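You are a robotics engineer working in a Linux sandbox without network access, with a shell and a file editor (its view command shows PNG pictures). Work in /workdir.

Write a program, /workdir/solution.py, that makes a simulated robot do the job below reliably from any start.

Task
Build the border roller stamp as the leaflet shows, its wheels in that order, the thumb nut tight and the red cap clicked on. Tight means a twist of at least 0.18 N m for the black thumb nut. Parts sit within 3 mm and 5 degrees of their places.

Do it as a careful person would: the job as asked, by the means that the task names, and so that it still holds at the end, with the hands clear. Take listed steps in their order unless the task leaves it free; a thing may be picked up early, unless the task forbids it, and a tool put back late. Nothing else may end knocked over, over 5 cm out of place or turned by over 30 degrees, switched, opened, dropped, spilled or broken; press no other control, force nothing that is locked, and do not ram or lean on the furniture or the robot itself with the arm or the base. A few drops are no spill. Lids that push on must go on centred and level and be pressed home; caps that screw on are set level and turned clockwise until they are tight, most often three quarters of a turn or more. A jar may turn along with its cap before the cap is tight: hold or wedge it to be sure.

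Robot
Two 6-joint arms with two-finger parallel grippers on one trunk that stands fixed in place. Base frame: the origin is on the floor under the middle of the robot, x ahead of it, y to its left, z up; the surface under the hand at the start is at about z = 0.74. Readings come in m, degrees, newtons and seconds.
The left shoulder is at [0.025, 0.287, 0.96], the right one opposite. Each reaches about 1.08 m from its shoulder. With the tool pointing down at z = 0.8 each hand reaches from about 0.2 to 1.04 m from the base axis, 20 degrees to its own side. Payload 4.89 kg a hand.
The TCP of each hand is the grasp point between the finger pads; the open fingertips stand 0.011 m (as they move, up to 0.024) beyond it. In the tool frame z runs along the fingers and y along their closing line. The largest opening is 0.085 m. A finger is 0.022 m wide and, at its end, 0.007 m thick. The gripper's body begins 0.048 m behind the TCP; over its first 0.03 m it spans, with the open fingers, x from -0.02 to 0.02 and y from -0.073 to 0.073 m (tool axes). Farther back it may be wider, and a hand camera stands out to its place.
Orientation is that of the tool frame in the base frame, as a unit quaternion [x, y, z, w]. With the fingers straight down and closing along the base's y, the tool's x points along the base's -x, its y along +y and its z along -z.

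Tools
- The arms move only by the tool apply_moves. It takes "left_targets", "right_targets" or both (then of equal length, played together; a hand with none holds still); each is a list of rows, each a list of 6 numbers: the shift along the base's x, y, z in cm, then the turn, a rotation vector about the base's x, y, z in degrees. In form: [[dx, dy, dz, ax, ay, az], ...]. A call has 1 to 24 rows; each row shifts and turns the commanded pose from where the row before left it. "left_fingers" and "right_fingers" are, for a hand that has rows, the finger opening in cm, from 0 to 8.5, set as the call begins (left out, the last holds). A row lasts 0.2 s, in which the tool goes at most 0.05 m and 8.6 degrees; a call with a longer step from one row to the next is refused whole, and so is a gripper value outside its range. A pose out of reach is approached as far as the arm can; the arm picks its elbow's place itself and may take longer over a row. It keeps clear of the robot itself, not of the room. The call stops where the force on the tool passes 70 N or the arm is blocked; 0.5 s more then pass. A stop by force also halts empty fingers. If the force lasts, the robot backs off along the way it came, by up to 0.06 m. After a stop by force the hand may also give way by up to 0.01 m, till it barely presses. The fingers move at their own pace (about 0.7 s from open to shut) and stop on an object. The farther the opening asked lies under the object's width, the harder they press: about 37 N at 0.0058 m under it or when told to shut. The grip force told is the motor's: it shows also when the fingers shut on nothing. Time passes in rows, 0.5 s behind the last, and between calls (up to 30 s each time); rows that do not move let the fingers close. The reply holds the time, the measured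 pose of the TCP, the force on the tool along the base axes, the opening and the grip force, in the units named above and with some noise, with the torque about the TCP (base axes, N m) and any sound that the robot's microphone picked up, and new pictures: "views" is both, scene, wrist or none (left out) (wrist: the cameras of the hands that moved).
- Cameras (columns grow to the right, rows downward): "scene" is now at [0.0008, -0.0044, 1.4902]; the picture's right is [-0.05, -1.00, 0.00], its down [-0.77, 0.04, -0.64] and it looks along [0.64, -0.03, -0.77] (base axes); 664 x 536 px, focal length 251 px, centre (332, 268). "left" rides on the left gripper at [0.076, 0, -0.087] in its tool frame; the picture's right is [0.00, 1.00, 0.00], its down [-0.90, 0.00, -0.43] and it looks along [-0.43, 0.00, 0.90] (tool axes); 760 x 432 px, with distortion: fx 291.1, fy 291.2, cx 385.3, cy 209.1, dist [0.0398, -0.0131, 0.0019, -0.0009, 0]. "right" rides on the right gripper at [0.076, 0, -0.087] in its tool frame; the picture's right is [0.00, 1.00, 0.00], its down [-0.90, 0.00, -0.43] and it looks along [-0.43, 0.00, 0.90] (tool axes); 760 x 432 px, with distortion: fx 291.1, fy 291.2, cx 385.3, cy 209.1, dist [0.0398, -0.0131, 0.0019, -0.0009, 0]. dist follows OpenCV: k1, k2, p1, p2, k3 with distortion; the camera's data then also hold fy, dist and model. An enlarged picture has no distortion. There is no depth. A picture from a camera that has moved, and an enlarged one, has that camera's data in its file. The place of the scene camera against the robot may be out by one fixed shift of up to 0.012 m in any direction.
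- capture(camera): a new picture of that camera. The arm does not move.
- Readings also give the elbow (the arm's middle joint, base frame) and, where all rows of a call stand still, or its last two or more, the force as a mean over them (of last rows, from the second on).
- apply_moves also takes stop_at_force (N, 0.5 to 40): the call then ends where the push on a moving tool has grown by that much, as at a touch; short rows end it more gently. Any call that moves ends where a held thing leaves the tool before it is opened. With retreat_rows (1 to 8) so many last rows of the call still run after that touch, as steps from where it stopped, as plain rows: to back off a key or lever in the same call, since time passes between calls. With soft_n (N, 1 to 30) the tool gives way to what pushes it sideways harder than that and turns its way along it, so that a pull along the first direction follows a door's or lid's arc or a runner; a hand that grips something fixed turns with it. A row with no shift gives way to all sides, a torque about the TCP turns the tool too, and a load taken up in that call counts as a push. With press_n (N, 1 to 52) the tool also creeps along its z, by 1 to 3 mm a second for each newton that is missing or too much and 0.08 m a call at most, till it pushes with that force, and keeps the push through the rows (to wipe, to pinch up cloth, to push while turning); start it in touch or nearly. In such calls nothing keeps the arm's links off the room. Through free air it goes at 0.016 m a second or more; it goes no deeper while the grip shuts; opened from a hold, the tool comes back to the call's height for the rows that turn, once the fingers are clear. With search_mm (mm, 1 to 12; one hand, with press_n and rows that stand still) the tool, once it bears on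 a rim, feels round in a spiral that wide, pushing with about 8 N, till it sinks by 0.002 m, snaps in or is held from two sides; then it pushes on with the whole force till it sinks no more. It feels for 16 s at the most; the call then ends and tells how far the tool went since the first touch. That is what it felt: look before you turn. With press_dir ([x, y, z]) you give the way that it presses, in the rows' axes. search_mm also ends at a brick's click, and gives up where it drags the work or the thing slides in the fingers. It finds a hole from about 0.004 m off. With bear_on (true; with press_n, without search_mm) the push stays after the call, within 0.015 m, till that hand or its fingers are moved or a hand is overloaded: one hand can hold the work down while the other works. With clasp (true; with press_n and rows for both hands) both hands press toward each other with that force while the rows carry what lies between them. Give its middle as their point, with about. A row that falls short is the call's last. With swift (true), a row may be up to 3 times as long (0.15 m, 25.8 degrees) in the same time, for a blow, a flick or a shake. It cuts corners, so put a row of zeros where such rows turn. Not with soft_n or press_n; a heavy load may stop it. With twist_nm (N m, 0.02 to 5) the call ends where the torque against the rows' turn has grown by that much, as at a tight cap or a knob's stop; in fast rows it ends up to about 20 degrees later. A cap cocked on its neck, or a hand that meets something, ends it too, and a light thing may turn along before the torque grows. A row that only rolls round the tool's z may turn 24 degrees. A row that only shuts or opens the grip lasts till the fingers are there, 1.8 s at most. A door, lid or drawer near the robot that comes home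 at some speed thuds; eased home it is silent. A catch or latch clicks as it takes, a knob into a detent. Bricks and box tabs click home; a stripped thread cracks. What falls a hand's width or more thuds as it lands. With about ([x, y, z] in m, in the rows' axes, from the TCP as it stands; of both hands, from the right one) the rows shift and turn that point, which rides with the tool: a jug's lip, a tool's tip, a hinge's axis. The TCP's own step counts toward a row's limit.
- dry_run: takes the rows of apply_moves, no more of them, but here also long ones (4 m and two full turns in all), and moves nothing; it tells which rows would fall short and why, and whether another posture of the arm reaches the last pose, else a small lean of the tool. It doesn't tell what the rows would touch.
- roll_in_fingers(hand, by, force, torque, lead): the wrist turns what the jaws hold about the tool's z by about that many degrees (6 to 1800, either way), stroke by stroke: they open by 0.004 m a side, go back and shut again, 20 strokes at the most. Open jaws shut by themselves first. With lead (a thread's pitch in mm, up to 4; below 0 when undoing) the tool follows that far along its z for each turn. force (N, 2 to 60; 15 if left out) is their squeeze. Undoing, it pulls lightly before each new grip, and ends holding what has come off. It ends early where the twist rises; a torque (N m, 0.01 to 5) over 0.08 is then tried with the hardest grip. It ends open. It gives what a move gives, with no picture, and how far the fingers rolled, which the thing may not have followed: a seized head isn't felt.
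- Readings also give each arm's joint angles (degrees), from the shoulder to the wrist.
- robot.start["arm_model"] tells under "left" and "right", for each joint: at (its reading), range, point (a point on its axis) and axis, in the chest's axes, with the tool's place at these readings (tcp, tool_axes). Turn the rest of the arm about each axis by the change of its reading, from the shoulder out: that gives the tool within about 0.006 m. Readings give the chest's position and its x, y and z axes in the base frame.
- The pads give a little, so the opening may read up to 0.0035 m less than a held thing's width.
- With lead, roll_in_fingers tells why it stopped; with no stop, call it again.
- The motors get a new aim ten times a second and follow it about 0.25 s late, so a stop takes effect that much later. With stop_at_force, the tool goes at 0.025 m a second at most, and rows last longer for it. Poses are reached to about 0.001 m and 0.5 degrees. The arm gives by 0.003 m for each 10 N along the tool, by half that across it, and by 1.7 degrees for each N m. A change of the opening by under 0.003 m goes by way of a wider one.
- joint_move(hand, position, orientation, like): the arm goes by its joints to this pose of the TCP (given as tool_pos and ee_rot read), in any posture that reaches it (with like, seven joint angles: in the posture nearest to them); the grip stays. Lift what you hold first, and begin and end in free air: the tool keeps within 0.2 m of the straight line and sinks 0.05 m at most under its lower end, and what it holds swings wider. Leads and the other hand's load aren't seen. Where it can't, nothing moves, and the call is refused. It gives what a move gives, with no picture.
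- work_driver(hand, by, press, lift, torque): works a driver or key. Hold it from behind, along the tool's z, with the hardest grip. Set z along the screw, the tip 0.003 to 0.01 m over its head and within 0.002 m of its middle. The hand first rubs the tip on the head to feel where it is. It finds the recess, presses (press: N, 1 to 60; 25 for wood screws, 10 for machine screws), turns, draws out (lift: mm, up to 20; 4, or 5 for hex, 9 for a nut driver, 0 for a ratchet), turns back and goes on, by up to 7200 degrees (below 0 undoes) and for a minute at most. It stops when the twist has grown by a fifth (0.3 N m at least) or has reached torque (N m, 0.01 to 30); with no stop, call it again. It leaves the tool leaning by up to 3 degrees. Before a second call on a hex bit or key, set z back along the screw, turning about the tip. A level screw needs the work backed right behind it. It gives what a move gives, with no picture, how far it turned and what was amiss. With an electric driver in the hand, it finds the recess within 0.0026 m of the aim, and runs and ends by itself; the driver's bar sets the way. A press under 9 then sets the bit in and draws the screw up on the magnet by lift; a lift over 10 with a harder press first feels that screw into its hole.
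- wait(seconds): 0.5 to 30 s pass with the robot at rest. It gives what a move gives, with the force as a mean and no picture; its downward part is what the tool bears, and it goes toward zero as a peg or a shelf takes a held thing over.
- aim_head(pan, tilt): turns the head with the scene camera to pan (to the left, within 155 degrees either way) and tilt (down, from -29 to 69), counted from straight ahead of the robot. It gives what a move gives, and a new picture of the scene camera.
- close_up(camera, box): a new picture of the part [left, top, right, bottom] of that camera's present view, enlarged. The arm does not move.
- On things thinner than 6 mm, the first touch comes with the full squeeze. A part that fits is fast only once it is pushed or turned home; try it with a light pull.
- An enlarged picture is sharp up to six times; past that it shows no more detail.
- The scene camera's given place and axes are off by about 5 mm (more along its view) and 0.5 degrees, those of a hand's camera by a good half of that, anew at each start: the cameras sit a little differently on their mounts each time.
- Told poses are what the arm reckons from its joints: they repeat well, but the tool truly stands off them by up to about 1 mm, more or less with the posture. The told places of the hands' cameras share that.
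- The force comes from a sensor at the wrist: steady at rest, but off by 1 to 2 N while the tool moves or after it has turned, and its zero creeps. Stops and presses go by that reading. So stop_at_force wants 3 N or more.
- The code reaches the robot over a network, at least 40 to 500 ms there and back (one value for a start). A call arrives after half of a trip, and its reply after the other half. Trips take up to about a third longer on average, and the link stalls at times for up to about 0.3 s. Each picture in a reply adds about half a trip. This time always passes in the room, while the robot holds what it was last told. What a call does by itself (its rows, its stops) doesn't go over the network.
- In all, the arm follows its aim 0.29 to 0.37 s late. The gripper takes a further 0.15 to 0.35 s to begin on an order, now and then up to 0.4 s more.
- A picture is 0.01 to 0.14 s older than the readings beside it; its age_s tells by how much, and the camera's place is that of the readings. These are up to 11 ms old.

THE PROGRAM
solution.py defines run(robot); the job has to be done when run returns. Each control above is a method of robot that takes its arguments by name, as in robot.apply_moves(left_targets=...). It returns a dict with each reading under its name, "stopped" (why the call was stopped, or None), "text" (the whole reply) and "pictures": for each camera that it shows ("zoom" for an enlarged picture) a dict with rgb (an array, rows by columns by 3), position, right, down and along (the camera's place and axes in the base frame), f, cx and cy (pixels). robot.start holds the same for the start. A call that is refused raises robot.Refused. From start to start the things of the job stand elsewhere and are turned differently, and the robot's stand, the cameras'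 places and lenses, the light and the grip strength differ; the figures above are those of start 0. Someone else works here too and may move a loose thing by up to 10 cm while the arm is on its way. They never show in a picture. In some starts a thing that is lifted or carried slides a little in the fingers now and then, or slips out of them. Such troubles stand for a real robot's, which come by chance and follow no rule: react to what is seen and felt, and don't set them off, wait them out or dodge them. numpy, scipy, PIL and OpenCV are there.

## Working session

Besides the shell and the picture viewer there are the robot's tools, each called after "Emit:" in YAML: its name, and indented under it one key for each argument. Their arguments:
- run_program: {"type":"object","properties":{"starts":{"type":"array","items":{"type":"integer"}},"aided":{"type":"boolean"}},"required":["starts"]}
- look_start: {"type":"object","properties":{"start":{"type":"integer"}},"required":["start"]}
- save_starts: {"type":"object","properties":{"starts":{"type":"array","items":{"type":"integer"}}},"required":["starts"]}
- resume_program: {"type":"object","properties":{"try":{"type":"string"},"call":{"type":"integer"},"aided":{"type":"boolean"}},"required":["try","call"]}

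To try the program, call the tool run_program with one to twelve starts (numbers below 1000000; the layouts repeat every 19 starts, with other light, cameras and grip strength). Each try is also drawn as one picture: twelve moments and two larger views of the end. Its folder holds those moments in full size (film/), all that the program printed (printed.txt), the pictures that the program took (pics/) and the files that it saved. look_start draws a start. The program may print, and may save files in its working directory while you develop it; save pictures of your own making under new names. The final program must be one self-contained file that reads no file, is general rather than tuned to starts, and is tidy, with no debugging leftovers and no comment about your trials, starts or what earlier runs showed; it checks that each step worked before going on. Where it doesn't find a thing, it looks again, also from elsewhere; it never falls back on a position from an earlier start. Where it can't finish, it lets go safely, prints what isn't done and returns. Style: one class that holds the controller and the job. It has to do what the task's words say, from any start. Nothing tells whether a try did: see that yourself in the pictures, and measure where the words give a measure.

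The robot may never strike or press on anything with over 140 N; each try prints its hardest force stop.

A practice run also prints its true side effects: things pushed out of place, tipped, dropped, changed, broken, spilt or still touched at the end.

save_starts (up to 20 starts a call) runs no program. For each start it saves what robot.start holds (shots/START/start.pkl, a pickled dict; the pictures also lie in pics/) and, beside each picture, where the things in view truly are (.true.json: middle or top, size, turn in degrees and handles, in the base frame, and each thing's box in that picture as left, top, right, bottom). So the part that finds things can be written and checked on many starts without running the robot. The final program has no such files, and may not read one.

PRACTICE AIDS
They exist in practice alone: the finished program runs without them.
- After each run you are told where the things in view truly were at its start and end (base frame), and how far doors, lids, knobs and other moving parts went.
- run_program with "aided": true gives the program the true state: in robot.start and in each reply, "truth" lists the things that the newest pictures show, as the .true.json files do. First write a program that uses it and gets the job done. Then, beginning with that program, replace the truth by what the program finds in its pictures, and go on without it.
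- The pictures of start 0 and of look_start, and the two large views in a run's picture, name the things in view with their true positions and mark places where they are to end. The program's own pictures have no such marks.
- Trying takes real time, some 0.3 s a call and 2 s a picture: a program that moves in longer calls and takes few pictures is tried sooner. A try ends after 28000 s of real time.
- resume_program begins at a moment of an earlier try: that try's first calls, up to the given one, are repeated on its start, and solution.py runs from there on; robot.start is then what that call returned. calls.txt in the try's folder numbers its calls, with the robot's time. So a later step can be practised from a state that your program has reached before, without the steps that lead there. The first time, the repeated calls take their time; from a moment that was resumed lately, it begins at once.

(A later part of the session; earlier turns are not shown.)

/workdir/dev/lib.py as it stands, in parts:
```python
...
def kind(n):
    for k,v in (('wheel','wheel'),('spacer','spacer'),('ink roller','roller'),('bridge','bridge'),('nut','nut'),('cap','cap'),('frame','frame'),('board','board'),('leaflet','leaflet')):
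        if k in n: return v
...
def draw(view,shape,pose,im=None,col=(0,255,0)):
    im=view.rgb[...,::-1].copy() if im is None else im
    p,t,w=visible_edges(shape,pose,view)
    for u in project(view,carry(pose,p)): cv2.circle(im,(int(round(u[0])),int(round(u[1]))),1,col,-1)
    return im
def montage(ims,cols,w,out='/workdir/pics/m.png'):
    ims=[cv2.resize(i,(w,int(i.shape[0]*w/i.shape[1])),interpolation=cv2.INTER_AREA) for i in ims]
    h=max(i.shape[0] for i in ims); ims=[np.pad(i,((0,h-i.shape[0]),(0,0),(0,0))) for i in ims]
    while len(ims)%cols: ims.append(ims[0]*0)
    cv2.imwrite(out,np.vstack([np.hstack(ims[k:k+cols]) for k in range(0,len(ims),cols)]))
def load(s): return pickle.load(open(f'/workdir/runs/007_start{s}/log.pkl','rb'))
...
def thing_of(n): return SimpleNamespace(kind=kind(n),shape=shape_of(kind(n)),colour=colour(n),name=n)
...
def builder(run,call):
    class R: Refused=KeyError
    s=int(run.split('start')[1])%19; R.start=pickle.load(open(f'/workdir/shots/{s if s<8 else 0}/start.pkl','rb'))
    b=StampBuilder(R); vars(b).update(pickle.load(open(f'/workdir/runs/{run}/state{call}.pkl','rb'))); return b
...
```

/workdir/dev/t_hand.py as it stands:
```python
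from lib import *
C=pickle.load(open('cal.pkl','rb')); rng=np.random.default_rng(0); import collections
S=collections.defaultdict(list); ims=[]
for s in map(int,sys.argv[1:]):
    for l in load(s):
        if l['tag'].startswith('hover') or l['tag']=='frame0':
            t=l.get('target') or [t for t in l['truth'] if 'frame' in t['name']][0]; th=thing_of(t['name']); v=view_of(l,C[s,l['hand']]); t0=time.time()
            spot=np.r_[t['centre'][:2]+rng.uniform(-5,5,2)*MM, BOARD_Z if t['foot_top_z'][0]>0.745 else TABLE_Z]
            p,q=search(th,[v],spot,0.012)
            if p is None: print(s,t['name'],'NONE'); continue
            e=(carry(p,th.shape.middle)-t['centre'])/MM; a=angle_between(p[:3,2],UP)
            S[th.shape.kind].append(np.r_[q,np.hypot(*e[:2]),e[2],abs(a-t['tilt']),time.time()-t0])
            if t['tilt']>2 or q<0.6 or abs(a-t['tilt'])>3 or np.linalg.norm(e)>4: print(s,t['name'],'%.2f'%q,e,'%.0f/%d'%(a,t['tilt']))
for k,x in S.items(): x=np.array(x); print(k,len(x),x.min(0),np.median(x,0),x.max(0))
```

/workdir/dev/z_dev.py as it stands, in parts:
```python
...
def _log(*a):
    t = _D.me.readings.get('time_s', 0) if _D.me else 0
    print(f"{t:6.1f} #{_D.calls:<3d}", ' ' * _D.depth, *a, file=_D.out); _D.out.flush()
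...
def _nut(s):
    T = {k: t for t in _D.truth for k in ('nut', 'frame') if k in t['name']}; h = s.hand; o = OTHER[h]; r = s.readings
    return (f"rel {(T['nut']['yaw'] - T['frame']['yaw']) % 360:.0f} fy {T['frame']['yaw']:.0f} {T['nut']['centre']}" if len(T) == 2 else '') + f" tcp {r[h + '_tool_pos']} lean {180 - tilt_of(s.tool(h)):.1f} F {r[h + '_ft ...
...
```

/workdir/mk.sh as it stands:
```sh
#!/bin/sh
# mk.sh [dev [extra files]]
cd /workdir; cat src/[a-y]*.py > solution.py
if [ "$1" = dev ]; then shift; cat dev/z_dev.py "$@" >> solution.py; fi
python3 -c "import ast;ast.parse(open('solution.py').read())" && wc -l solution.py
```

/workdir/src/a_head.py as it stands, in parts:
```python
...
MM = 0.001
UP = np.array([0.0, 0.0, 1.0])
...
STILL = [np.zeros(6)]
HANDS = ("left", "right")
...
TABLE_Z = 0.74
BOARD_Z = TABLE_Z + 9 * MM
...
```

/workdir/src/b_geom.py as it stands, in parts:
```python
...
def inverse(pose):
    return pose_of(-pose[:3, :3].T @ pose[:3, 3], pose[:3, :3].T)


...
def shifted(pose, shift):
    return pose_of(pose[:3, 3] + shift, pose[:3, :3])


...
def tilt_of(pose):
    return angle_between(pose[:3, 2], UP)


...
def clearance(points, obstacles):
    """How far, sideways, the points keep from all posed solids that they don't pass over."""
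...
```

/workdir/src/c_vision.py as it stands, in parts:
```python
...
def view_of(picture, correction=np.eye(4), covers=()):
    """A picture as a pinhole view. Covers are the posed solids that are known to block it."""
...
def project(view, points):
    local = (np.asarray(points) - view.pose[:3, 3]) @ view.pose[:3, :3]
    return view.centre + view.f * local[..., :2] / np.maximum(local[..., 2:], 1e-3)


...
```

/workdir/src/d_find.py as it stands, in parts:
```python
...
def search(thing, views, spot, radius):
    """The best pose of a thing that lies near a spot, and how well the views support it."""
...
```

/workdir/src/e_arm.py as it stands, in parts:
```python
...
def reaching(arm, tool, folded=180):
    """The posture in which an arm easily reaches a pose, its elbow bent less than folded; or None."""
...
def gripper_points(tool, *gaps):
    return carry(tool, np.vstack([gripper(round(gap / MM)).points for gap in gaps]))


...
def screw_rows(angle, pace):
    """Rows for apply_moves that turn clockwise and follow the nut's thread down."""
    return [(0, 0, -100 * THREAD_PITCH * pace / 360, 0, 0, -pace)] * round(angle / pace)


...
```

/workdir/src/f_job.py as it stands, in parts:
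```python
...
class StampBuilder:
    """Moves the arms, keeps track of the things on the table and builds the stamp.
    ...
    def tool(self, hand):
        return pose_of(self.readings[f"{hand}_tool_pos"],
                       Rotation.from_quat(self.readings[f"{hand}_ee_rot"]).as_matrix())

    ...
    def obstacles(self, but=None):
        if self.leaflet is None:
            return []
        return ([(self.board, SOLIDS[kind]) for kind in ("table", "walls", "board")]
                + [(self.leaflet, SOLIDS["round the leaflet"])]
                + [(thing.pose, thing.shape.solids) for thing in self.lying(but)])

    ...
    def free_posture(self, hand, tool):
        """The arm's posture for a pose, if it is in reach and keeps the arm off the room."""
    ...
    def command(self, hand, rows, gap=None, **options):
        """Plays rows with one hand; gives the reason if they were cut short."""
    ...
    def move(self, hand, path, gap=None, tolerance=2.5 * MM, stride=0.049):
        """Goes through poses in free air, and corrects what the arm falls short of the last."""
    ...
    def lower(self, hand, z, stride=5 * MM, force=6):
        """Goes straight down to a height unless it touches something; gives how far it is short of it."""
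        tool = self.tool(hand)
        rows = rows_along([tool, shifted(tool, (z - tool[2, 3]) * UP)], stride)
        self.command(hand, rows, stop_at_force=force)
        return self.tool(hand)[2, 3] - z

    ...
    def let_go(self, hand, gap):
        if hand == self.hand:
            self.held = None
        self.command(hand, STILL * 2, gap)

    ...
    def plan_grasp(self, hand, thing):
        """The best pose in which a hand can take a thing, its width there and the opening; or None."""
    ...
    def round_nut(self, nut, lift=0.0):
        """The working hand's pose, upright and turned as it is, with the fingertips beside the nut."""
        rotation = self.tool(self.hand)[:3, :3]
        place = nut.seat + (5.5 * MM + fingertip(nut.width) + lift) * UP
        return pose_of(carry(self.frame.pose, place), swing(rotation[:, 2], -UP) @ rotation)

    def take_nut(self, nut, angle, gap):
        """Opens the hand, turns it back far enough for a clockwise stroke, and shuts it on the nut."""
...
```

```bash
cd /workdir/dev; export OMP_NUM_THREADS=1 OPENBLAS_NUM_THREADS=1; (python3 t_hand.py 0 1 2 3 > /tmp/s0.txt 2>&1 & python3 t_hand.py 4 5 6 7 > /tmp/s1.txt 2>&1; wait); cat /tmp/s[01].txt; python3 - <<'E'
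from lib import *
b=builder('011_start7',187); b.unreached={h:[] for h in HANDS}
th=b.loose[0]; p=b.plan_grasp('right',th); g=inverse(p[0])@th.pose; print(180-tilt_of(p[0]),180-tilt_of(g),reaching(b.arms['right'],p[0]).angles)
C=pickle.load(open('cal.pkl','rb')); ims=[]
for s in range(8):
    for l in load(s):
        if l['tag'].startswith('hover') and kind(l['target']['name']) in('cap',):
            t=l['target']; th=thing_of(t['name']); v=view_of(l,C[s,l['hand']])
            spot=np.r_[t['centre'][:2], BOARD_Z if t['foot_top_z'][0]>0.745 else TABLE_Z]
            p,q=search(th,[v],spot,0.012); im=draw(v,th.shape,p); u=project(v,np.array(t['centre'])).astype(int); ims.append(im[max(u[1]-75,0):u[1]+75,u[0]-75:u[0]+75])
montage(ims,8,190)
E
```

```text
0 purple stamp wheel 0.87 [0.41 0.45 1.06] 15/15
0 roller stamp frame 0.81 [ 1.16  0.76 -2.36] 4/4
0 roller stamp frame 0.90 [ 0.24 -0.14 -1.29] 4/4
1 black thumb nut 0.87 [ 0.47  0.2  -0.03] 90/90
3 green stamp wheel 0.93 [-0.63  0.08 -3.87] 18/20
3 white spacer ring 0.90 [-1.15  0.3   2.11] 43/43
wheel 20 [ 0.75  0.09 -3.87  0.01  0.35] [0.84 0.87 0.45 0.07 0.38] [0.93 1.71 2.12 2.24 0.42]
roller 4 [ 0.87  0.12 -0.05  0.09  0.25] [0.89 0.78 1.57 0.17 0.25] [0.89 1.65 2.35 0.21 0.26]
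nut 4 [ 0.87  0.23 -0.6   0.01  0.37] [0.91 0.38 0.   0.2  0.39] [0.92 0.74 0.29 2.03 0.4 ]
frame 8 [ 0.68  0.17 -2.36  0.06  2.29] [ 0.81  0.54 -1.24  0.19  2.39] [0.9  2.53 0.12 0.38 2.49]
spacer 16 [0.86 0.13 0.81 0.07 0.27] [0.89 0.6  1.53 0.1  0.32] [0.92 1.61 2.11 0.43 0.35]
bridge 4 [ 0.86  0.14 -0.68  0.03  0.8 ] [ 0.87  0.42 -0.4   0.06  0.82] [ 0.88  0.62 -0.08  0.5   0.85]
cap 4 [ 0.9   0.21 -2.01  0.02  0.29] [ 0.95  0.83 -0.58  0.95  0.3 ] [0.96 1.14 0.85 2.9  0.31]
5 white spacer ring 0.92 [ 0.02 -0.63  1.68] 51/48
6 purple stamp wheel 0.87 [ 0.26 -0.09  0.8 ] 12/12
6 orange stamp wheel 0.92 [ 1.2  -0.62 -3.8 ] 19/19
7 green stamp wheel 0.92 [ 1.24 -0.44 -1.96] 14/15
7 pink stamp wheel 0.82 [-0.12 -0.31  0.8 ] 13/13
7 white spacer ring 0.87 [-0.31 -0.44  1.76] 42/43
wheel 20 [ 0.81  0.2  -3.8   0.02  0.36] [0.85 0.42 0.73 0.15 0.39] [0.92 1.35 1.56 1.38 0.41]
spacer 16 [0.87 0.22 0.87 0.09 0.3 ] [0.9  0.61 1.8  0.1  0.33] [0.92 0.95 2.54 2.75 0.36]
roller 4 [0.85 0.44 0.34 0.11 0.25] [0.89 0.52 1.85 0.21 0.26] [0.9  0.65 1.95 0.27 0.27]
frame 8 [ 0.75  0.16 -1.89  0.12  2.31] [ 0.8   0.66 -0.22  0.18  2.46] [0.89 1.78 0.41 0.31 2.5 ]
bridge 4 [ 0.86  0.25 -0.74  0.03  0.83] [ 0.87  0.61 -0.14  0.05  0.86] [0.88 1.17 0.31 0.1  0.9 ]
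nut 4 [ 0.88  0.21 -0.6   0.01  0.4 ] [0.9  0.62 0.73 0.02 0.43] [0.93 0.99 0.95 0.06 0.44]
cap 4 [ 0.91  0.59 -2.91  0.03  0.29] [ 0.92  0.91 -1.57  0.03  0.31] [ 0.94  1.11 -0.63  0.07  0.33]
15.06583095963893 30.0 [-16.35  19.91 145.14 179.51  85.71 163.81]
```

View /workdir/pics/m.png

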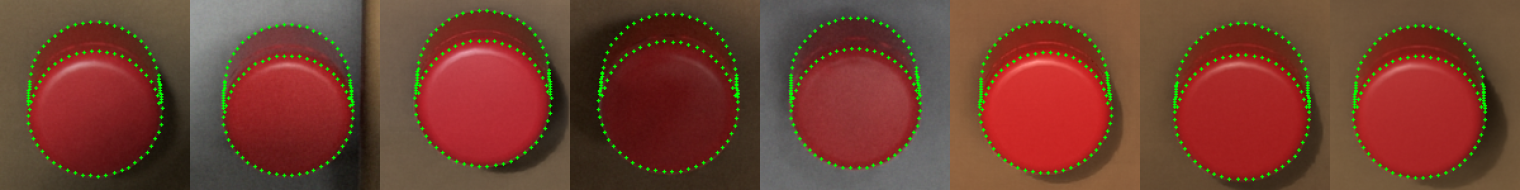

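```bash
cd /workdir && cat > dev/x_nut.py <<'E'

_rnd = StampBuilder.run_nut_down
def _x(s, nut, height):
    try: _rnd(s, nut, height)
    except RuntimeError as e: _log('XX', e); s.tight = True
    h = s.hand
    if s.readings[h + '_grip_force'] > 30: return
    def loosen(a=40):
        s.take_nut(nut, 0, 0.0); s.command(h, [(0, 0, 0, 0, 0, 8)] * (a // 8)); _log('X loosened', _nut(s)[:8])
    _log('X stair'); loosen(56)
    for thr in (0.1, 0.18):
        s.take_nut(nut, 100, 0.0)
        if not s.command(h, screw_rows(72 if thr < .11 else 36, 1.5), twist_nm=thr): break
    _log('X fast'); s.take_nut(nut, 130, 0.0); s.command(h, screw_rows(100, 10) + [(0, 0, 0, 0, 0, -a) for a in (7, 5, 3, 2, 1, .5)])
    _log('X top'); s.take_nut(nut, 100, 0.0); s.let_go(h, .036); s.move(h, [s.round_nut(nut, 13 * MM)], tolerance=MM); s.command(h, STILL * 2, 0.018)
    s.lower(h, s.round_nut(nut, 5 * MM)[2, 3], 1.5 * MM); s.command(h, STILL * 8, press_n=45); s.command(h, screw_rows(60, 4) + screw_rows(2, 1), press_n=45); s.command(h, STILL * 8, press_n=1)
    s.move(h, [s.round_nut(nut, 13 * MM)], tolerance=MM); s.let_go(h, .036); _log('X end', _nut(s)[:8])
def _y(*a):
    try: _x(*a)
    except Exception: _log(_tb.format_exc())
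StampBuilder.run_nut_down = _y
_LIMIT = 80
E
./mk.sh dev dev/x_nut.py
```

```text
1737 solution.py
```

Emit:
run_program:
  starts: [1,2,4,24,6,7,8,38]
  aided: true

```text
start 1: the program ran to its end; ended at 788 s after 372 calls; force stops 0; side effects: none; picture: runs/012_start1/film.png
truly, at the start (base frame, m): roller stamp frame middle [0.755, 0.028, 0.802], turned -89.0 degrees; green stamp wheel middle [0.414, 0.078, 0.745], turned -28.0 degrees; white spacer ring middle [0.708, -0.316, 0.753], turned 58.0 degrees; pink stamp wheel middle [0.707, 0.307, 0.754], turned -8.0 degrees; white spacer ring middle [0.664, -0.024, 0.753], turned -168.0 degrees; yellow stamp wheel middle [0.61, 0.065, 0.754], turned -165.0 degrees; white spacer ring middle [0.538, -0.02, 0.744], turned -146.0 degrees; purple stamp wheel middle [0.709, 0.408, 0.745], turned -60.0 degrees; white spacer ring middle [0.454, -0.219, 0.744], turned -147.0 degrees; orange stamp wheel middle [0.755, -0.128, 0.754], turned 46.0 degrees; black ink roller middle [0.775, 0.261, 0.79], turned 32.0 degrees; steel bridge plate middle [0.78, -0.23, 0.759], turned -90.0 degrees; black thumb nut middle [0.883, -0.286, 0.753], turned -94.0 degrees; red axle cap middle [0.686, -0.363, 0.745], turned -162.0 degrees; roller project board middle [0.71, -0.015, 0.748], turned -90.0 degrees
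truly, at the end (base frame, m): roller stamp frame middle [0.75, 0.024, 0.802], turned -90.0 degrees; green stamp wheel middle [0.75, 0.105, 0.759], turned -117.0 degrees; pink stamp wheel middle [0.75, 0.106, 0.777], turned -98.0 degrees; yellow stamp wheel middle [0.75, 0.106, 0.794], turned -167.0 degrees; purple stamp wheel middle [0.75, 0.106, 0.812], turned -62.0 degrees; orange stamp wheel middle [0.75, 0.106, 0.83], turned 46.0 degrees; black ink roller middle [0.75, 0.066, 0.795], turned -58.0 degrees; steel bridge plate middle [0.75, 0.085, 0.84], turned -89.0 degrees; black thumb nut middle [0.799, -0.326, 0.762], turned 76.0 degrees; red axle cap middle [0.686, -0.363, 0.745], turned -162.0 degrees
Trying again: the nut must be gripped anew.
Trying again: the nut must be gripped anew.
Trying again: the nut must be gripped anew.
Trying again: the nut must be gripped anew.
Trying again: the nut must be gripped anew.
Trying again: the left hand does not get over the nut.
Trying again: the nut must be gripped anew.
Trying again: the nut must be gripped anew.
Trying again: the nut must be gripped anew.
Stopped, as the nut must be gripped anew. Not fitted: nut, red cap.

start 2: the program ran to its end; ended at 804 s after 382 calls; force stops 0; side effects: none; picture: runs/012_start2/film.png
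truly, at the start (base frame, m): roller stamp frame middle [0.635, 0.137, 0.802], turned -175.0 degrees; green stamp wheel middle [0.53, 0.003, 0.745], turned -155.0 degrees; white spacer ring middle [0.522, -0.12, 0.744], turned -66.0 degrees; pink stamp wheel middle [0.626, -0.142, 0.754], turned -65.0 degrees; white spacer ring middle [0.733, -0.116, 0.753], turned 34.0 degrees; yellow stamp wheel middle [0.779, 0.331, 0.745], turned -20.0 degrees; white spacer ring middle [0.657, -0.071, 0.753], turned 6.0 degrees; purple stamp wheel middle [0.716, 0.058, 0.754], turned -101.0 degrees; white spacer ring middle [0.902, -0.078, 0.753], turned -156.0 degrees; orange stamp wheel middle [0.738, 0.232, 0.754], turned -180.0 degrees; black ink roller middle [0.775, -0.045, 0.79], turned -157.0 degrees; steel bridge plate middle [0.83, -0.28, 0.759], turned -90.0 degrees; black thumb nut middle [0.773, -0.27, 0.756], turned -142.0 degrees; red axle cap middle [0.753, -0.006, 0.754], turned -173.0 degrees; roller project board middle [0.76, -0.065, 0.748], turned -90.0 degrees
truly, at the end (base frame, m): roller stamp frame middle [0.637, 0.137, 0.802], turned -175.0 degrees; green stamp wheel middle [0.718, 0.144, 0.759], turned -151.0 degrees; pink stamp wheel middle [0.718, 0.144, 0.777], turned -76.0 degrees; yellow stamp wheel middle [0.718, 0.144, 0.794], turned -16.0 degrees; purple stamp wheel middle [0.718, 0.144, 0.812], turned -142.0 degrees; orange stamp wheel middle [0.718, 0.144, 0.83], turned 155.0 degrees; black ink roller middle [0.678, 0.141, 0.795], turned -151.0 degrees; steel bridge plate middle [0.698, 0.143, 0.84], turned -175.0 degrees; black thumb nut middle [0.718, 0.144, 0.849], turned 11.0 degrees; red axle cap middle [0.678, 0.141, 0.848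], turned -167.0 degrees
The stamp is built: the thumb nut is tight and the cap has clicked on.

start 4: the program ran to its end; ended at 694 s after 350 calls; force stops 0; side effects: none; picture: runs/012_start4/film.png
truly, at the start (base frame, m): roller stamp frame middle [0.64, -0.086, 0.802], turned -90.0 degrees; green stamp wheel middle [0.709, -0.049, 0.754], turned -69.0 degrees; white spacer ring middle [0.529, -0.106, 0.753], turned 156.0 degrees; pink stamp wheel middle [0.531, 0.139, 0.754], turned -66.0 degrees; white spacer ring middle [0.744, -0.112, 0.753], turned 93.0 degrees; yellow stamp wheel middle [0.679, 0.12, 0.754], turned -165.0 degrees; white spacer ring middle [0.636, 0.047, 0.753], turned -20.0 degrees; purple stamp wheel middle [0.536, -0.013, 0.754], turned -54.0 degrees; white spacer ring middle [0.771, -0.207, 0.753], turned 20.0 degrees; orange stamp wheel middle [0.608, 0.335, 0.745], turned 162.0 degrees; black ink roller middle [0.815, 0.317, 0.781], turned 102.0 degrees; steel bridge plate middle [0.73, -0.28, 0.759], turned -90.0 degrees; black thumb nut middle [0.785, -0.325, 0.756], turned -86.0 degrees; red axle cap middle [0.365, -0.261, 0.745], turned 43.0 degrees; roller project board middle [0.66, -0.065, 0.748], turned -90.0 degrees
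truly, at the end (base frame, m): roller stamp frame middle [0.639, -0.085, 0.802], turned -89.0 degrees; green stamp wheel middle [0.637, -0.004, 0.759], turned -98.0 degrees; pink stamp wheel middle [0.637, -0.004, 0.777], turned -155.0 degrees; yellow stamp wheel middle [0.637, -0.004, 0.794], turned -164.0 degrees; purple stamp wheel middle [0.637, -0.003, 0.812], turned -53.0 degrees; orange stamp wheel middle [0.637, -0.003, 0.83], turned 73.0 degrees; black ink roller middle [0.638, -0.043, 0.795], turned 103.0 degrees; steel bridge plate middle [0.637, -0.024, 0.84], turned -89.0 degrees; black thumb nut middle [0.637, -0.003, 0.849], turned -135.0 degrees; red axle cap middle [0.638, -0.043, 0.848], turned -46.0 degrees
Trying again: the spacer has moved.
The stamp is built: the thumb nut is tight and the cap has clicked on.

start 24: the program ran to its end; ended at 824 s after 393 calls; force stops 0; side effects: none; picture: runs/012_start24/film.png
truly, at the start (base frame, m): roller stamp frame middle [0.678, -0.032, 0.802], turned 106.0 degrees; green stamp wheel middle [0.536, 0.029, 0.745], turned 41.0 degrees; white spacer ring middle [0.596, -0.098, 0.751], turned 109.0 degrees; pink stamp wheel middle [0.847, -0.03, 0.754], turned 6.0 degrees; white spacer ring middle [0.905, -0.184, 0.753], turned 8.0 degrees; yellow stamp wheel middle [0.902, 0.194, 0.754], turned -77.0 degrees; white spacer ring middle [0.619, -0.359, 0.753], turned 23.0 degrees; purple stamp wheel middle [0.708, 0.165, 0.754], turned 95.0 degrees; white spacer ring middle [0.699, -0.202, 0.753], turned -84.0 degrees; orange stamp wheel middle [0.503, 0.148, 0.745], turned -131.0 degrees; black ink roller middle [0.734, 0.229, 0.79], turned -19.0 degrees; steel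 bridge plate middle [0.83, -0.28, 0.759], turned -90.0 degrees; black thumb nut middle [0.816, -0.126, 0.756], turned -17.0 degrees; roller project board middle [0.76, -0.065, 0.748], turned -90.0 degrees
truly, at the end (base frame, m): roller stamp frame middle [0.684, -0.029, 0.802], turned 103.0 degrees; green stamp wheel middle [0.703, -0.109, 0.759], turned -37.0 degrees; pink stamp wheel middle [0.703, -0.108, 0.777], turned 5.0 degrees; yellow stamp wheel middle [0.703, -0.108, 0.794], turned -155.0 degrees; purple stamp wheel middle [0.703, -0.109, 0.812], turned -176.0 degrees; orange stamp wheel middle [0.703, -0.108, 0.83], turned -133.0 degrees; black ink roller middle [0.694, -0.069, 0.795], turned -21.0 degrees; steel bridge plate middle [0.699, -0.088, 0.84], turned -77.0 degrees; black thumb nut middle [0.703, -0.108, 0.849], turned -52.0 degrees; red axle cap middle [0.694, -0.069, 0.848], turned -97.0 degrees
Trying again: the spacer has moved.
The stamp is built: the thumb nut is tight and the cap has clicked on.

start 6: the program ran to its end; ended at 939 s after 426 calls; force stops 0; side effects: none; picture: runs/012_start6/film.png
truly, at the start (base frame, m): roller stamp frame middle [0.664, -0.037, 0.802], turned 46.0 degrees; green stamp wheel middle [0.747, 0.291, 0.754], turned -117.0 degrees; white spacer ring middle [0.527, -0.167, 0.744], turned 108.0 degrees; pink stamp wheel middle [0.895, 0.0, 0.754], turned 72.0 degrees; white spacer ring middle [0.769, -0.306, 0.753], turned -103.0 degrees; yellow stamp wheel middle [0.769, 0.212, 0.754], turned -76.0 degrees; white spacer ring middle [0.91, -0.243, 0.753], turned 41.0 degrees; purple stamp wheel middle [0.937, 0.269, 0.75], turned -92.0 degrees; white spacer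 ring middle [0.625, -0.167, 0.753], turned -120.0 degrees; orange stamp wheel middle [0.596, 0.142, 0.753], turned -90.0 degrees; black ink roller middle [0.822, 0.105, 0.79], turned 18.0 degrees; steel bridge plate middle [0.83, -0.23, 0.759], turned -90.0 degrees; black thumb nut middle [0.845, -0.311, 0.756], turned 112.0 degrees; red axle cap middle [0.893, -0.072, 0.754], turned -13.0 degrees; roller project board middle [0.76, -0.015, 0.748], turned -90.0 degrees
truly, at the end (base frame, m): roller stamp frame middle [0.676, -0.024, 0.802], turned 60.0 degrees; green stamp wheel middle [0.635, -0.095, 0.759], turned -56.0 degrees; pink stamp wheel middle [0.635, -0.095, 0.777], turned 87.0 degrees; yellow stamp wheel middle [0.635, -0.095, 0.794], turned -11.0 degrees; purple stamp wheel middle [0.635, -0.095, 0.812], turned -19.0 degrees; orange stamp wheel middle [0.635, -0.095, 0.83], turned -5.0 degrees; black ink roller middle [0.655, -0.06, 0.795], turned 18.0 degrees; steel bridge plate middle [0.645, -0.078, 0.84], turned -121.0 degrees; black thumb nut middle [0.635, -0.095, 0.849], turned 83.0 degrees; red axle cap middle [0.655, -0.06, 0.848], turned -17.0 degrees
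Trying again: the yellow wheel slipped out of the fingers.
Trying again: the red cap must be gripped anew.
The stamp is built: the thumb nut is tight and the cap has clicked on.

start 7: the program ran to its end; ended at 796 s after 377 calls; force stops 0; side effects: none; picture: runs/012_start7/film.png
truly, at the start (base frame, m): roller stamp frame middle [0.584, -0.101, 0.802], turned -61.0 degrees; green stamp wheel middle [0.488, 0.126, 0.751], turned -5.0 degrees; white spacer ring middle [0.496, -0.387, 0.75], turned 69.0 degrees; pink stamp wheel middle [0.552, 0.29, 0.751], turned 61.0 degrees; white spacer ring middle [0.72, -0.149, 0.753], turned 31.0 degrees; yellow stamp wheel middle [0.665, 0.049, 0.754], turned 165.0 degrees; white spacer ring middle [0.432, -0.17, 0.744], turned -7.0 degrees; purple stamp wheel middle [0.79, 0.184, 0.754], turned 167.0 degrees; white spacer ring middle [0.637, -0.383, 0.753], turned -177.0 degrees; orange stamp wheel middle [0.749, -0.031, 0.754], turned 84.0 degrees; black ink roller middle [0.669, 0.208, 0.79], turned -137.0 degrees; steel bridge plate middle [0.73, -0.28, 0.759], turned -90.0 degrees; black thumb nut middle [0.567, 0.049, 0.756], turned -66.0 degrees; red axle cap middle [0.741, 0.077, 0.754], turned -52.0 degrees; roller project board middle [0.66, -0.065, 0.748], turned -90.0 degrees
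truly, at the end (base frame, m): roller stamp frame middle [0.588, -0.107, 0.802], turned -67.0 degrees; green stamp wheel middle [0.557, -0.033, 0.759], turned -51.0 degrees; pink stamp wheel middle [0.557, -0.032, 0.777], turned 92.0 degrees; yellow stamp wheel middle [0.557, -0.033, 0.794], turned 106.0 degrees; purple stamp wheel middle [0.557, -0.032, 0.812], turned 98.0 degrees; orange stamp wheel middle [0.557, -0.032, 0.83], turned 78.0 degrees; black ink roller middle [0.572, -0.069, 0.795], turned 155.0 degrees; steel bridge plate middle [0.565, -0.05, 0.84], turned -67.0 degrees; black thumb nut middle [0.557, -0.032, 0.849], turned -124.0 degrees; red axle cap middle [0.572, -0.069, 0.848], turned 32.0 degrees
Trying again: the yellow wheel slipped out of the fingers.
The stamp is built: the thumb nut is tight and the cap has clicked on.

start 8: the program ran to its end; ended at 634 s after 276 calls; force stops 0; side effects: none; picture: runs/012_start8/film.png
truly, at the start (base frame, m): roller stamp frame middle [0.628, 0.039, 0.802], turned 94.0 degrees; green stamp wheel middle [0.803, 0.105, 0.754], turned 33.0 degrees; white spacer ring middle [0.568, -0.295, 0.753], turned 177.0 degrees; pink stamp wheel middle [0.649, -0.147, 0.754], turned 96.0 degrees; white spacer ring middle [0.541, 0.024, 0.749], turned -179.0 degrees; yellow stamp wheel middle [0.47, 0.235, 0.745], turned -144.0 degrees; white spacer ring middle [0.497, -0.228, 0.744], turned 116.0 degrees; purple stamp wheel middle [0.601, 0.309, 0.754], turned -73.0 degrees; white spacer ring middle [0.5, -0.003, 0.744], turned 86.0 degrees; orange stamp wheel middle [0.807, 0.009, 0.754], turned 69.0 degrees; black ink roller middle [0.742, -0.058, 0.79], turned 70.0 degrees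; steel bridge plate middle [0.78, -0.23, 0.759], turned -90.0 degrees; black thumb nut middle [0.983, 0.236, 0.747], turned -31.0 degrees; red axle cap middle [0.735, 0.078, 0.754], turned 7.0 degrees; roller project board middle [0.71, -0.015, 0.748], turned -90.0 degrees
truly, at the end (base frame, m): roller stamp frame middle [0.633, 0.034, 0.802], turned 95.0 degrees; green stamp wheel middle [0.64, -0.047, 0.759], turned -53.0 degrees; pink stamp wheel middle [0.639, -0.047, 0.777], turned 102.0 degrees; yellow stamp wheel middle [0.64, -0.047, 0.794], turned 130.0 degrees; purple stamp wheel middle [0.639, -0.047, 0.812], turned -158.0 degrees; orange stamp wheel middle [0.639, -0.047, 0.83], turned 72.0 degrees; black ink roller middle [0.636, -0.008, 0.795], turned 76.0 degrees; steel bridge plate middle [0.638, -0.027, 0.84], turned -84.0 degrees; black thumb nut middle [0.983, 0.236, 0.747], turned -31.0 degrees; red axle cap middle [0.735, 0.078, 0.754], turned 7.0 degrees
Trying again: the spacer has moved.
Trying again: the left arm has no clear way.
Trying again: the left hand does not get over the nut.
Trying again: the left hand does not get over the nut.
Trying again: the left hand does not get over the nut.
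Trying again: the left hand does not get over the nut.
Trying again: the left hand does not get over the nut.
Trying again: the left hand does not get over the nut.
Trying again: the left hand does not get over the nut.
Trying again: the left hand does not get over the nut.
Stopped, as the left hand does not get over the nut. Not fitted: nut, red cap.

start 38: the program ran to its end; ended at 734 s after 353 calls; force stops 0; side effects: none; picture: runs/012_start38/film.png
truly, at the start (base frame, m): roller stamp frame middle [0.505, -0.258, 0.8], turned -38.0 degrees; green stamp wheel middle [0.622, 0.195, 0.754], turned -32.0 degrees; white spacer ring middle [0.758, -0.083, 0.753], turned -173.0 degrees; pink stamp wheel middle [0.784, 0.26, 0.754], turned 173.0 degrees; white spacer ring middle [0.742, -0.044, 0.753], turned 22.0 degrees; yellow stamp wheel middle [0.667, -0.099, 0.754], turned -160.0 degrees; white spacer ring middle [0.681, -0.206, 0.753], turned -4.0 degrees; purple stamp wheel middle [0.864, 0.249, 0.751], turned -106.0 degrees; white spacer ring middle [0.748, -0.157, 0.753], turned -162.0 degrees; orange stamp wheel middle [0.563, -0.114, 0.754], turned -58.0 degrees; black ink roller middle [0.585, 0.106, 0.79], turned 169.0 degrees; steel bridge plate middle [0.774, -0.282, 0.759], turned -89.0 degrees; black thumb nut middle [0.671, -0.014, 0.756], turned 101.0 degrees; red axle cap middle [0.604, -0.021, 0.754], turned -150.0 degrees; roller project board middle [0.699, -0.069, 0.748], turned -89.0 degrees
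truly, at the end (base frame, m): roller stamp frame middle [0.493, -0.261, 0.793], turned -91.0 degrees; green stamp wheel middle [0.494, -0.18, 0.75], turned 55.0 degrees; pink stamp wheel middle [0.494, -0.179, 0.768], turned -100.0 degrees; yellow stamp wheel middle [0.494, -0.18, 0.786], turned -163.0 degrees; purple stamp wheel middle [0.494, -0.18, 0.803], turned -39.0 degrees; orange stamp wheel middle [0.494, -0.18, 0.821], turned -59.0 degrees; black ink roller middle [0.494, -0.22, 0.786], turned 167.0 degrees; steel bridge plate middle [0.494, -0.2, 0.831], turned -91.0 degrees; black thumb nut middle [0.494, -0.179, 0.84], turned 59.0 degrees; red axle cap middle [0.494, -0.219, 0.839], turned -61.0 degrees
The stamp is built: the thumb nut is tight and the cap has clicked on.
```

```bash
cd /workdir; tail -qn1 runs/012_*/dev.txt | tr '\n' ';'; echo; sed -n '/install nut/,$p' runs/012_start1/dev.txt | cut -c1-180 | head -44; ls runs/012_start1 | grep -E "v.*nut|FAIL" | head -12 | tr '\n' ' '
```

```text
 788.2 #372  cpu 191 real 1530; 803.5 #382  cpu 130 real 2242; 824.2 #393  cpu 144 real 2285; 733.9 #353  cpu 144 real 1894; 693.6 #350  cpu 139 real 1802; 938.4 #426  cpu 158 real 2516; 796.2 #377  cpu 169 real 2094; 634.3 #276  cpu 173 real 1248;
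 537.0 #254  install nut
 537.0 #254   pick nut
 537.0 #254     plan right lean,pitch,aside,shy,narrow [ 4. 90.  0. -0.  6.]
 541.7 #257     = at [ 882. -285.  753.] tilt 92.5 ERR [-0.5  1.2  0. ] tt 90 sup 0.89
 541.7 #257     plan right lean,pitch,aside,shy,narrow [15. 90. -0. -0.  0.]
 547.6 #259     refresh nut True 1 sup 0.88 at [ 883. -286.  753.] tilt 89.8 ERR [-0.2  0.1 -0.3] tt 90
 551.9 #261    held right 0.0259 34.2 [ 1.5   0.   17.97]
 551.9 #261   slide_on nut
 551.9 #261    !! plan_fit RuntimeError('the nut must be gripped anew') 0.0259 34.2 fits []
 551.9 #261  recover nut
 554.2 #262   set_down
 560.9 #265  install nut
 560.9 #265   pick nut
 560.9 #265     plan right lean,pitch,aside,shy,narrow [30. 60.  0.  0.  0.]
 563.3 #268     = at [ 800. -341.  762.] tilt 88.9 ERR [ 0.2  0.1 -0.2] tt 90 sup 0.88
 563.3 #268     plan right lean,pitch,aside,shy,narrow [29. 60. -0.  0.  0.]
 567.1 #270     refresh nut True 1 sup 0.89 at [ 800. -341.  762.] tilt 89.0 ERR [ 0.2  0.1 -0.2] tt 90
 571.5 #272    held right 0.0256 33.8 [ 1.09  0.   18.77]
 571.5 #272   slide_on nut
 571.5 #272    !! plan_fit RuntimeError('the nut must be gripped anew') 0.0256 33.8 fits []
 571.5 #272  recover nut
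 573.8 #273   set_down
 580.4 #276  install nut
 580.4 #276   pick nut
 580.4 #276     plan left None
 580.4 #276     plan right lean,pitch,aside,shy,narrow [15. 75.  0. -0.  0.]
 583.6 #279     = at [ 800. -324.  762.] tilt 89.3 ERR [ 0.2 -0.1 -0.2] tt 90 sup 0.86
 583.6 #279     plan right lean,pitch,aside,shy,narrow [29. 60.  0.  0.  0.]
 587.3 #281     refresh nut True 1 sup 0.89 at [ 800. -324.  762.] tilt 89.2 ERR [ 0.4 -0.2 -0.2] tt 90
 592.0 #283    held right 0.0256 33.9 [ 1.85  0.   18.87]
 592.0 #283   slide_on nut
 592.0 #283    !! plan_fit RuntimeError('the nut must be gripped anew') 0.0256 33.9 fits []
 592.0 #283  recover nut
 594.3 #284   set_down
 600.6 #287  install nut
 600.6 #287   pick nut
 600.6 #287     plan right lean,pitch,aside,shy,narrow [15. 75.  0.  0.  0.]
 603.6 #290     = at [ 801. -325.  762.] tilt 89.2 ERR [ 0.6 -0.2 -0.2] tt 90 sup 0.87
 603.6 #290     plan right lean,pitch,aside,shy,narrow [29. 60. -0.  0.  0.]
 607.6 #292     refresh nut True 1 sup 0.89 at [ 800. -325.  762.] tilt 89.0 ERR [ 0.3 -0.2 -0.2] tt 90
 612.0 #294    held right 0.0256 33.9 [ 1.37  0.   19.28]
 612.0 #294   slide_on nut
 612.0 #294    !! plan_fit RuntimeError('the nut must be gripped anew') 0.0256 33.9 fits []
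 612.0 #294  recover nut
v257_loc_nut.jpg v268_loc_nut.jpg v279_loc_nut.jpg v290_loc_nut.jpg v317_loc_nut.jpg v330_loc_nut.jpg v341_loc_nut.jpg v352_loc_nut.jpg v363_loc_nut.jpg 
```

```bash
cd /workdir && for s in 2 6 24 7 4 38; do echo == $s; grep -E " turn |X |XX|torque grew" runs/012_start$s/dev.txt | sed -E 's/tcp \[[^]]*\]//; s/HF \[[^]]*\]//; s/fy [-0-9]+ \[[^]]*\]//; s/lean.*T \[[^,]*,[^,]*,/Tz/; s/^ *[0-9.]+ #[0-9]+ +//; s/stopped in //; s/\(.*asked//; s/\{\}//; s/ +/ /g' | tail -n +6 | tr '\n' '|' | cut -c1-1100; echo; done
```

```text
== 2
turn -320 rel 97 Tz 0.09] g 11.6 |turn -72 {'twist_nm': 0.18} rel 26 Tz 0.02] g 25.3 |turn -320 rel 194 Tz 0.13] g 13.6 |> row 3 |turn -72 {'twist_nm': 0.18} rel 195 Tz -0.2] g 24.6 |turn -22 rel 191 Tz 0.13] g 24.4 |> row 3 |turn -30 {'twist_nm': 0.18} rel 191 Tz -0.22] g 24.8 |turn -22 rel 189 Tz 0.15] g 24.6 |X stair|X loosened rel 225 |> row 14 |turn -72 {'twist_nm': 0.1} rel 206 Tz -0.13] g 25.1 |> row 16 |turn -36 {'twist_nm': 0.18} rel 196 Tz -0.14] g 25.0 |X fast|turn -118 rel 187 Tz 0.26] g 25.0 |X top|turn -62 {'press_n': 45} rel 186 Tz 0.01] g 1.5 |X end rel 186 |

== 6
turn -320 rel 295 Tz 0.04] g 11.1 |turn -72 {'twist_nm': 0.18} rel 223 Tz -0.02] g 22.8 |turn -320 rel 33 Tz 0.1] g 11.4 |> row 3 |turn -72 {'twist_nm': 0.18} rel 34 Tz -0.17] g 22.5 |turn -22 rel 30 Tz 0.12] g 22.9 |> row 2 |turn -30 {'twist_nm': 0.18} rel 30 Tz -0.17] g 22.8 |turn -22 rel 29 Tz 0.06] g 22.7 |X stair|X loosened rel 85 f|> row 11 |turn -72 {'twist_nm': 0.1} rel 40 Tz -0.13] g 23.2 |> row 5 |turn -36 {'twist_nm': 0.18} rel 40 Tz -0.03] g 22.8 |X fast|turn -118 rel 26 Tz 0.16] g 22.5 |X top|turn -62 {'press_n': 45} rel 23 Tz 0.41] g 3.8 |X end rel 23 f|

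== 24
turn -320 rel 119 Tz -0.05] g 9.5 |turn -320 rel 221 Tz 0.07] g 9.0 |> row 3 |turn -72 {'twist_nm': 0.18} rel 220 Tz -0.21] g 25.1 |turn -22 rel 211 Tz 0.13] g 24.7 |> row 3 |turn -30 {'twist_nm': 0.18} rel 212 Tz -0.26] g 25.1 |turn -22 rel 209 Tz 0.15] g 24.9 |X stair|X loosened rel 247 |> row 7 |turn -72 {'twist_nm': 0.1} rel 239 Tz -0.05] g 25.3 |> row 14 |turn -36 {'twist_nm': 0.18} rel 221 Tz -0.13] g 24.8 |X fast|turn -118 rel 206 Tz 0.14] g 24.5 |X top|turn -62 {'press_n': 45} rel 205 Tz -0.05] g 0.1 |X end rel 205 |

== 7
turn -320 rel 229 Tz -0.07] g 13.2 |turn -72 {'twist_nm': 0.18} rel 157 Tz -0.01] g 42.7 |turn -320 rel 324 Tz 0.16] g 15.7 |> row 2 |turn -72 {'twist_nm': 0.18} rel 322 Tz -0.23] g 42.5 |turn -22 rel 305 Tz 0.43] g 42.9 |> row 2 |turn -30 {'twist_nm': 0.18} rel 304 Tz -0.33] g 42.8 |turn -22 rel 304 Tz 0.38] g 42.6 |

== 4
turn -320 rel 242 Tz -0.11] g 16.4 |turn -320 rel 337 Tz -0.01] g 18.1 |> row 2 |turn -72 {'twist_nm': 0.18} rel 337 Tz -0.29] g 42.4 |turn -22 rel 323 Tz 0.33] g 43.3 |> row 2 |turn -30 {'twist_nm': 0.18} rel 323 Tz -0.23] g 42.7 |turn -22 rel 314 Tz 0.39] g 43.0 |

== 38
turn -320 rel 69 Tz -0.01] g 16.6 |turn -320 rel 171 Tz 0.09] g 16.1 |> row 8 |turn -72 {'twist_nm': 0.18} rel 159 Tz -0.26] g 42.7 |turn -22 rel 153 Tz 0.25] g 43.0 |> row 2 |turn -30 {'twist_nm': 0.18} rel 152 Tz -0.38] g 42.9 |turn -22 rel 150 Tz 0.24] g 43.0 |
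```

View /workdir/runs/012_start8/v010_scan.jpg

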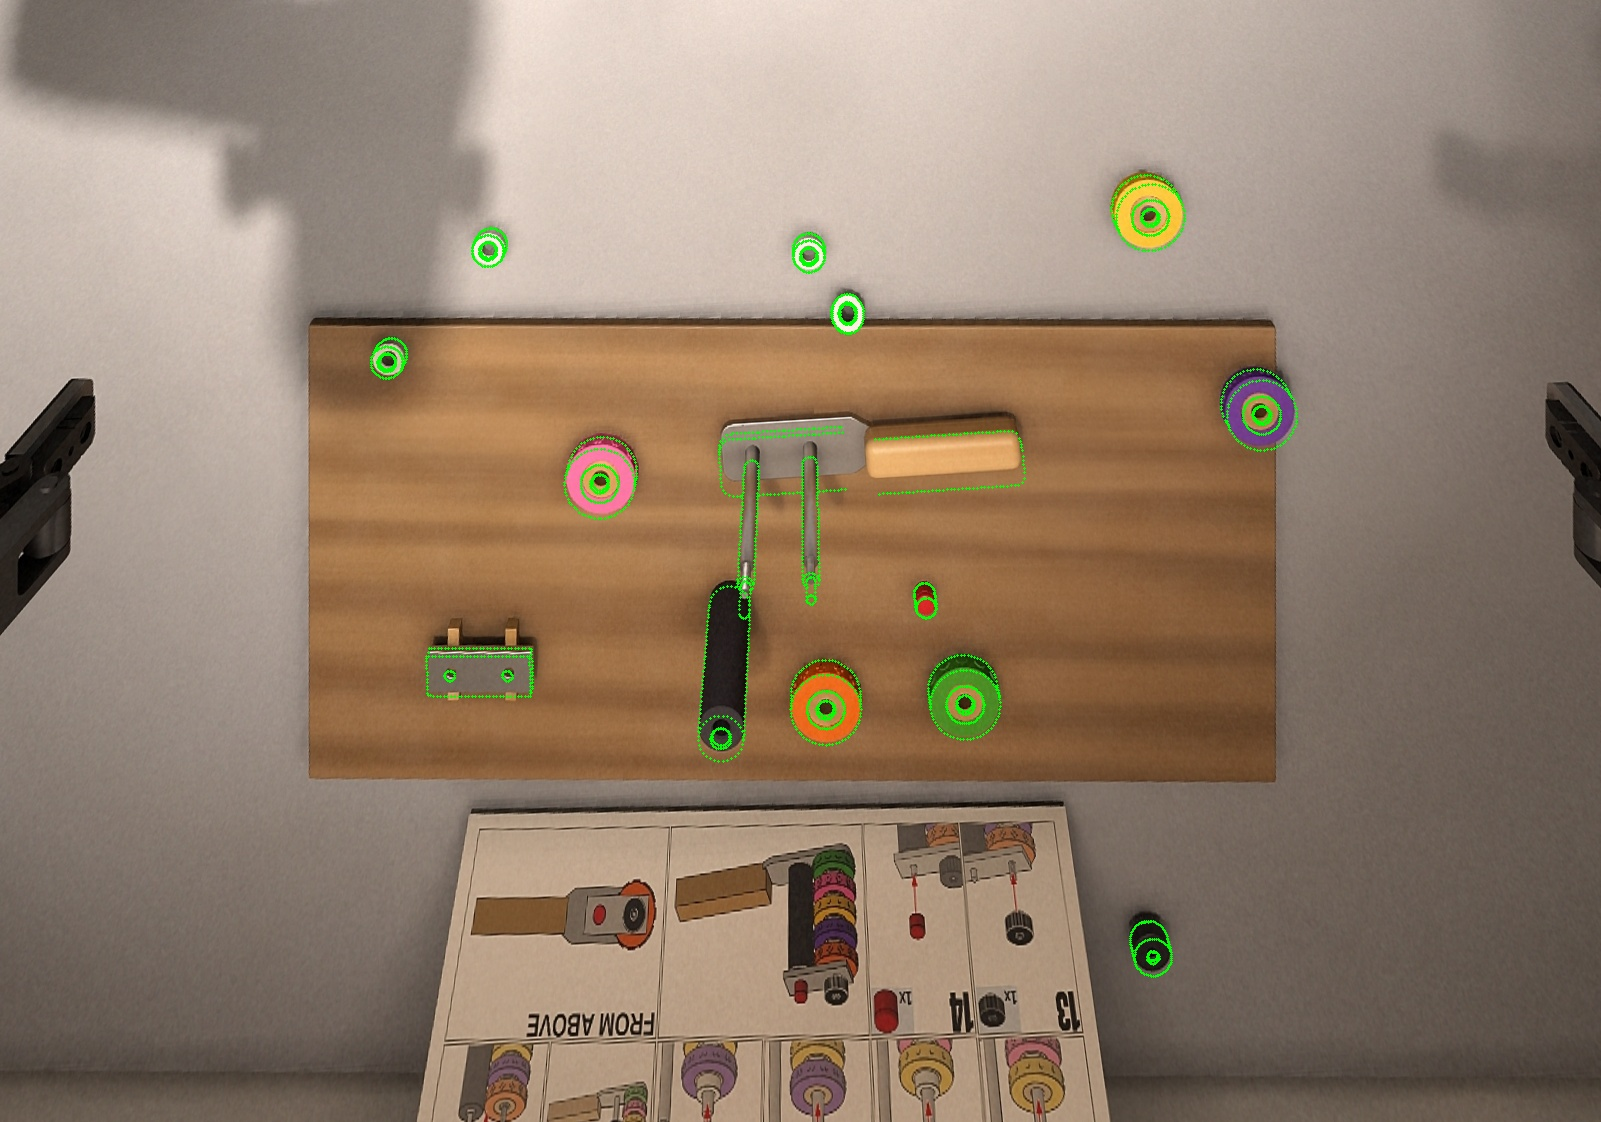

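```bash
cd /workdir && sed -n '/install nut/,$p' runs/012_start8/dev.txt | cut -c1-180 | head -14; ls runs/012_start8 | grep state | tail -12 | tr '\n' ' '; cat > /tmp/a.py <<'E'
from lib import *
n=sorted(int(f.split('state')[1][:-4]) for f in glob.glob('/workdir/runs/012_start8/state*'))
b=builder('012_start8',[k for k in n if k>255][1]); th=b.loose[0]; print(th.name,b.leaflet[:3,3],b.tool('left'),b.readings['left_joint angles'])
p=b.plan_grasp('left',th); print(p[0]); 
for z in (0,.04,.08,.12,.16,.2,.24,.28,.32):
    t=shifted(p[0],z*UP); print(z,[round(clearance(gripper_points(t,p[2])-.011*UP,[o])*1000) if clearance(gripper_points(t,p[2])-.011*UP,[o])<9 else None for o in b.obstacles()],getattr(b.free_posture('left',t),'angles',None))
E
cd dev; python3 - < /tmp/a.py; ls /workdir/runs/012_start8/film | tail -4
```

```text
 590.0 #268  install nut
 590.0 #268   pick nut
 590.0 #268     plan left lean,pitch,aside,shy,narrow [15. 15. -0.  2.  0.]
 600.1 #272     = at [983. 235. 747.] tilt 0.0 ERR [-0.4 -0.9  0. ] tt 0 sup 0.82
 600.1 #272     plan left lean,pitch,aside,shy,narrow [15. 15.  0.  2.  0.]
 600.1 #272    !! pick RuntimeError('the left arm has no clear way') 0.0397 0.1 fits [0.61 0.6  0.63 0.6  0.6  0.6  0.59 0.95]
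 600.1 #272  recover nut
 600.1 #272  install nut
 600.1 #272   pick nut
 600.1 #272     plan left lean,pitch,aside,shy,narrow [15. 15.  0.  2.  0.]
 600.1 #272    !! locate RuntimeError('the left hand does not get over the nut') 0.0397 0.1 fits []
 600.1 #272  recover nut
 600.1 #272  install nut
 600.1 #272   pick nut
state168.pkl state189.pkl state209.pkl state228.pkl state249.pkl state268.pkl state272.pkl state275.pkl state44.pkl state63.pkl state81.pkl state98.pkl nut [ 0.97 -0.04  0.87] [[-1.    0.    0.    0.93]
 [ 0.    1.    0.    0.21]
 [ 0.    0.   -1.    0.89]
 [ 0.    0.    0.    1.  ]] [4.9, 67.2, 0.0, 21.2, 88.4, 90.0, 4.8]
[[-0.48  0.87  0.13  0.98]
 [ 0.84  0.5  -0.22  0.24]
 [-0.26 -0.   -0.97  0.77]
 [ 0.    0.    0.    1.  ]]
0 [-157, 52, 82, 13, 303, 7, 260] [ -0.49  73.5   30.09 111.11  76.98 -59.65]
0.04 [None, 52, None, 18, 329, None, None] [ -0.49  71.25  28.76 107.52  76.98 -59.65]
0.08 [None, 52, None, 21, 369, None, None] [ -0.49  69.64  26.11 103.27  76.98 -59.65]
0.12 [None, 52, None, 29, 414, None, None] [ -0.49  68.88  21.79  98.19  76.98 -59.65]
0.16 [None, 52, None, 52, None, None, None] None
0.2 [None, 52, None, 52, None, None, None] None
0.24 [None, 52, None, None, None, None, None] None
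0.28 [None, 52, None, None, None, None, None] None
0.32 [None, 52, None, None, None, None, None] None
08_348s.png
09_436s.png
10_538s.png
11_634s.png
```

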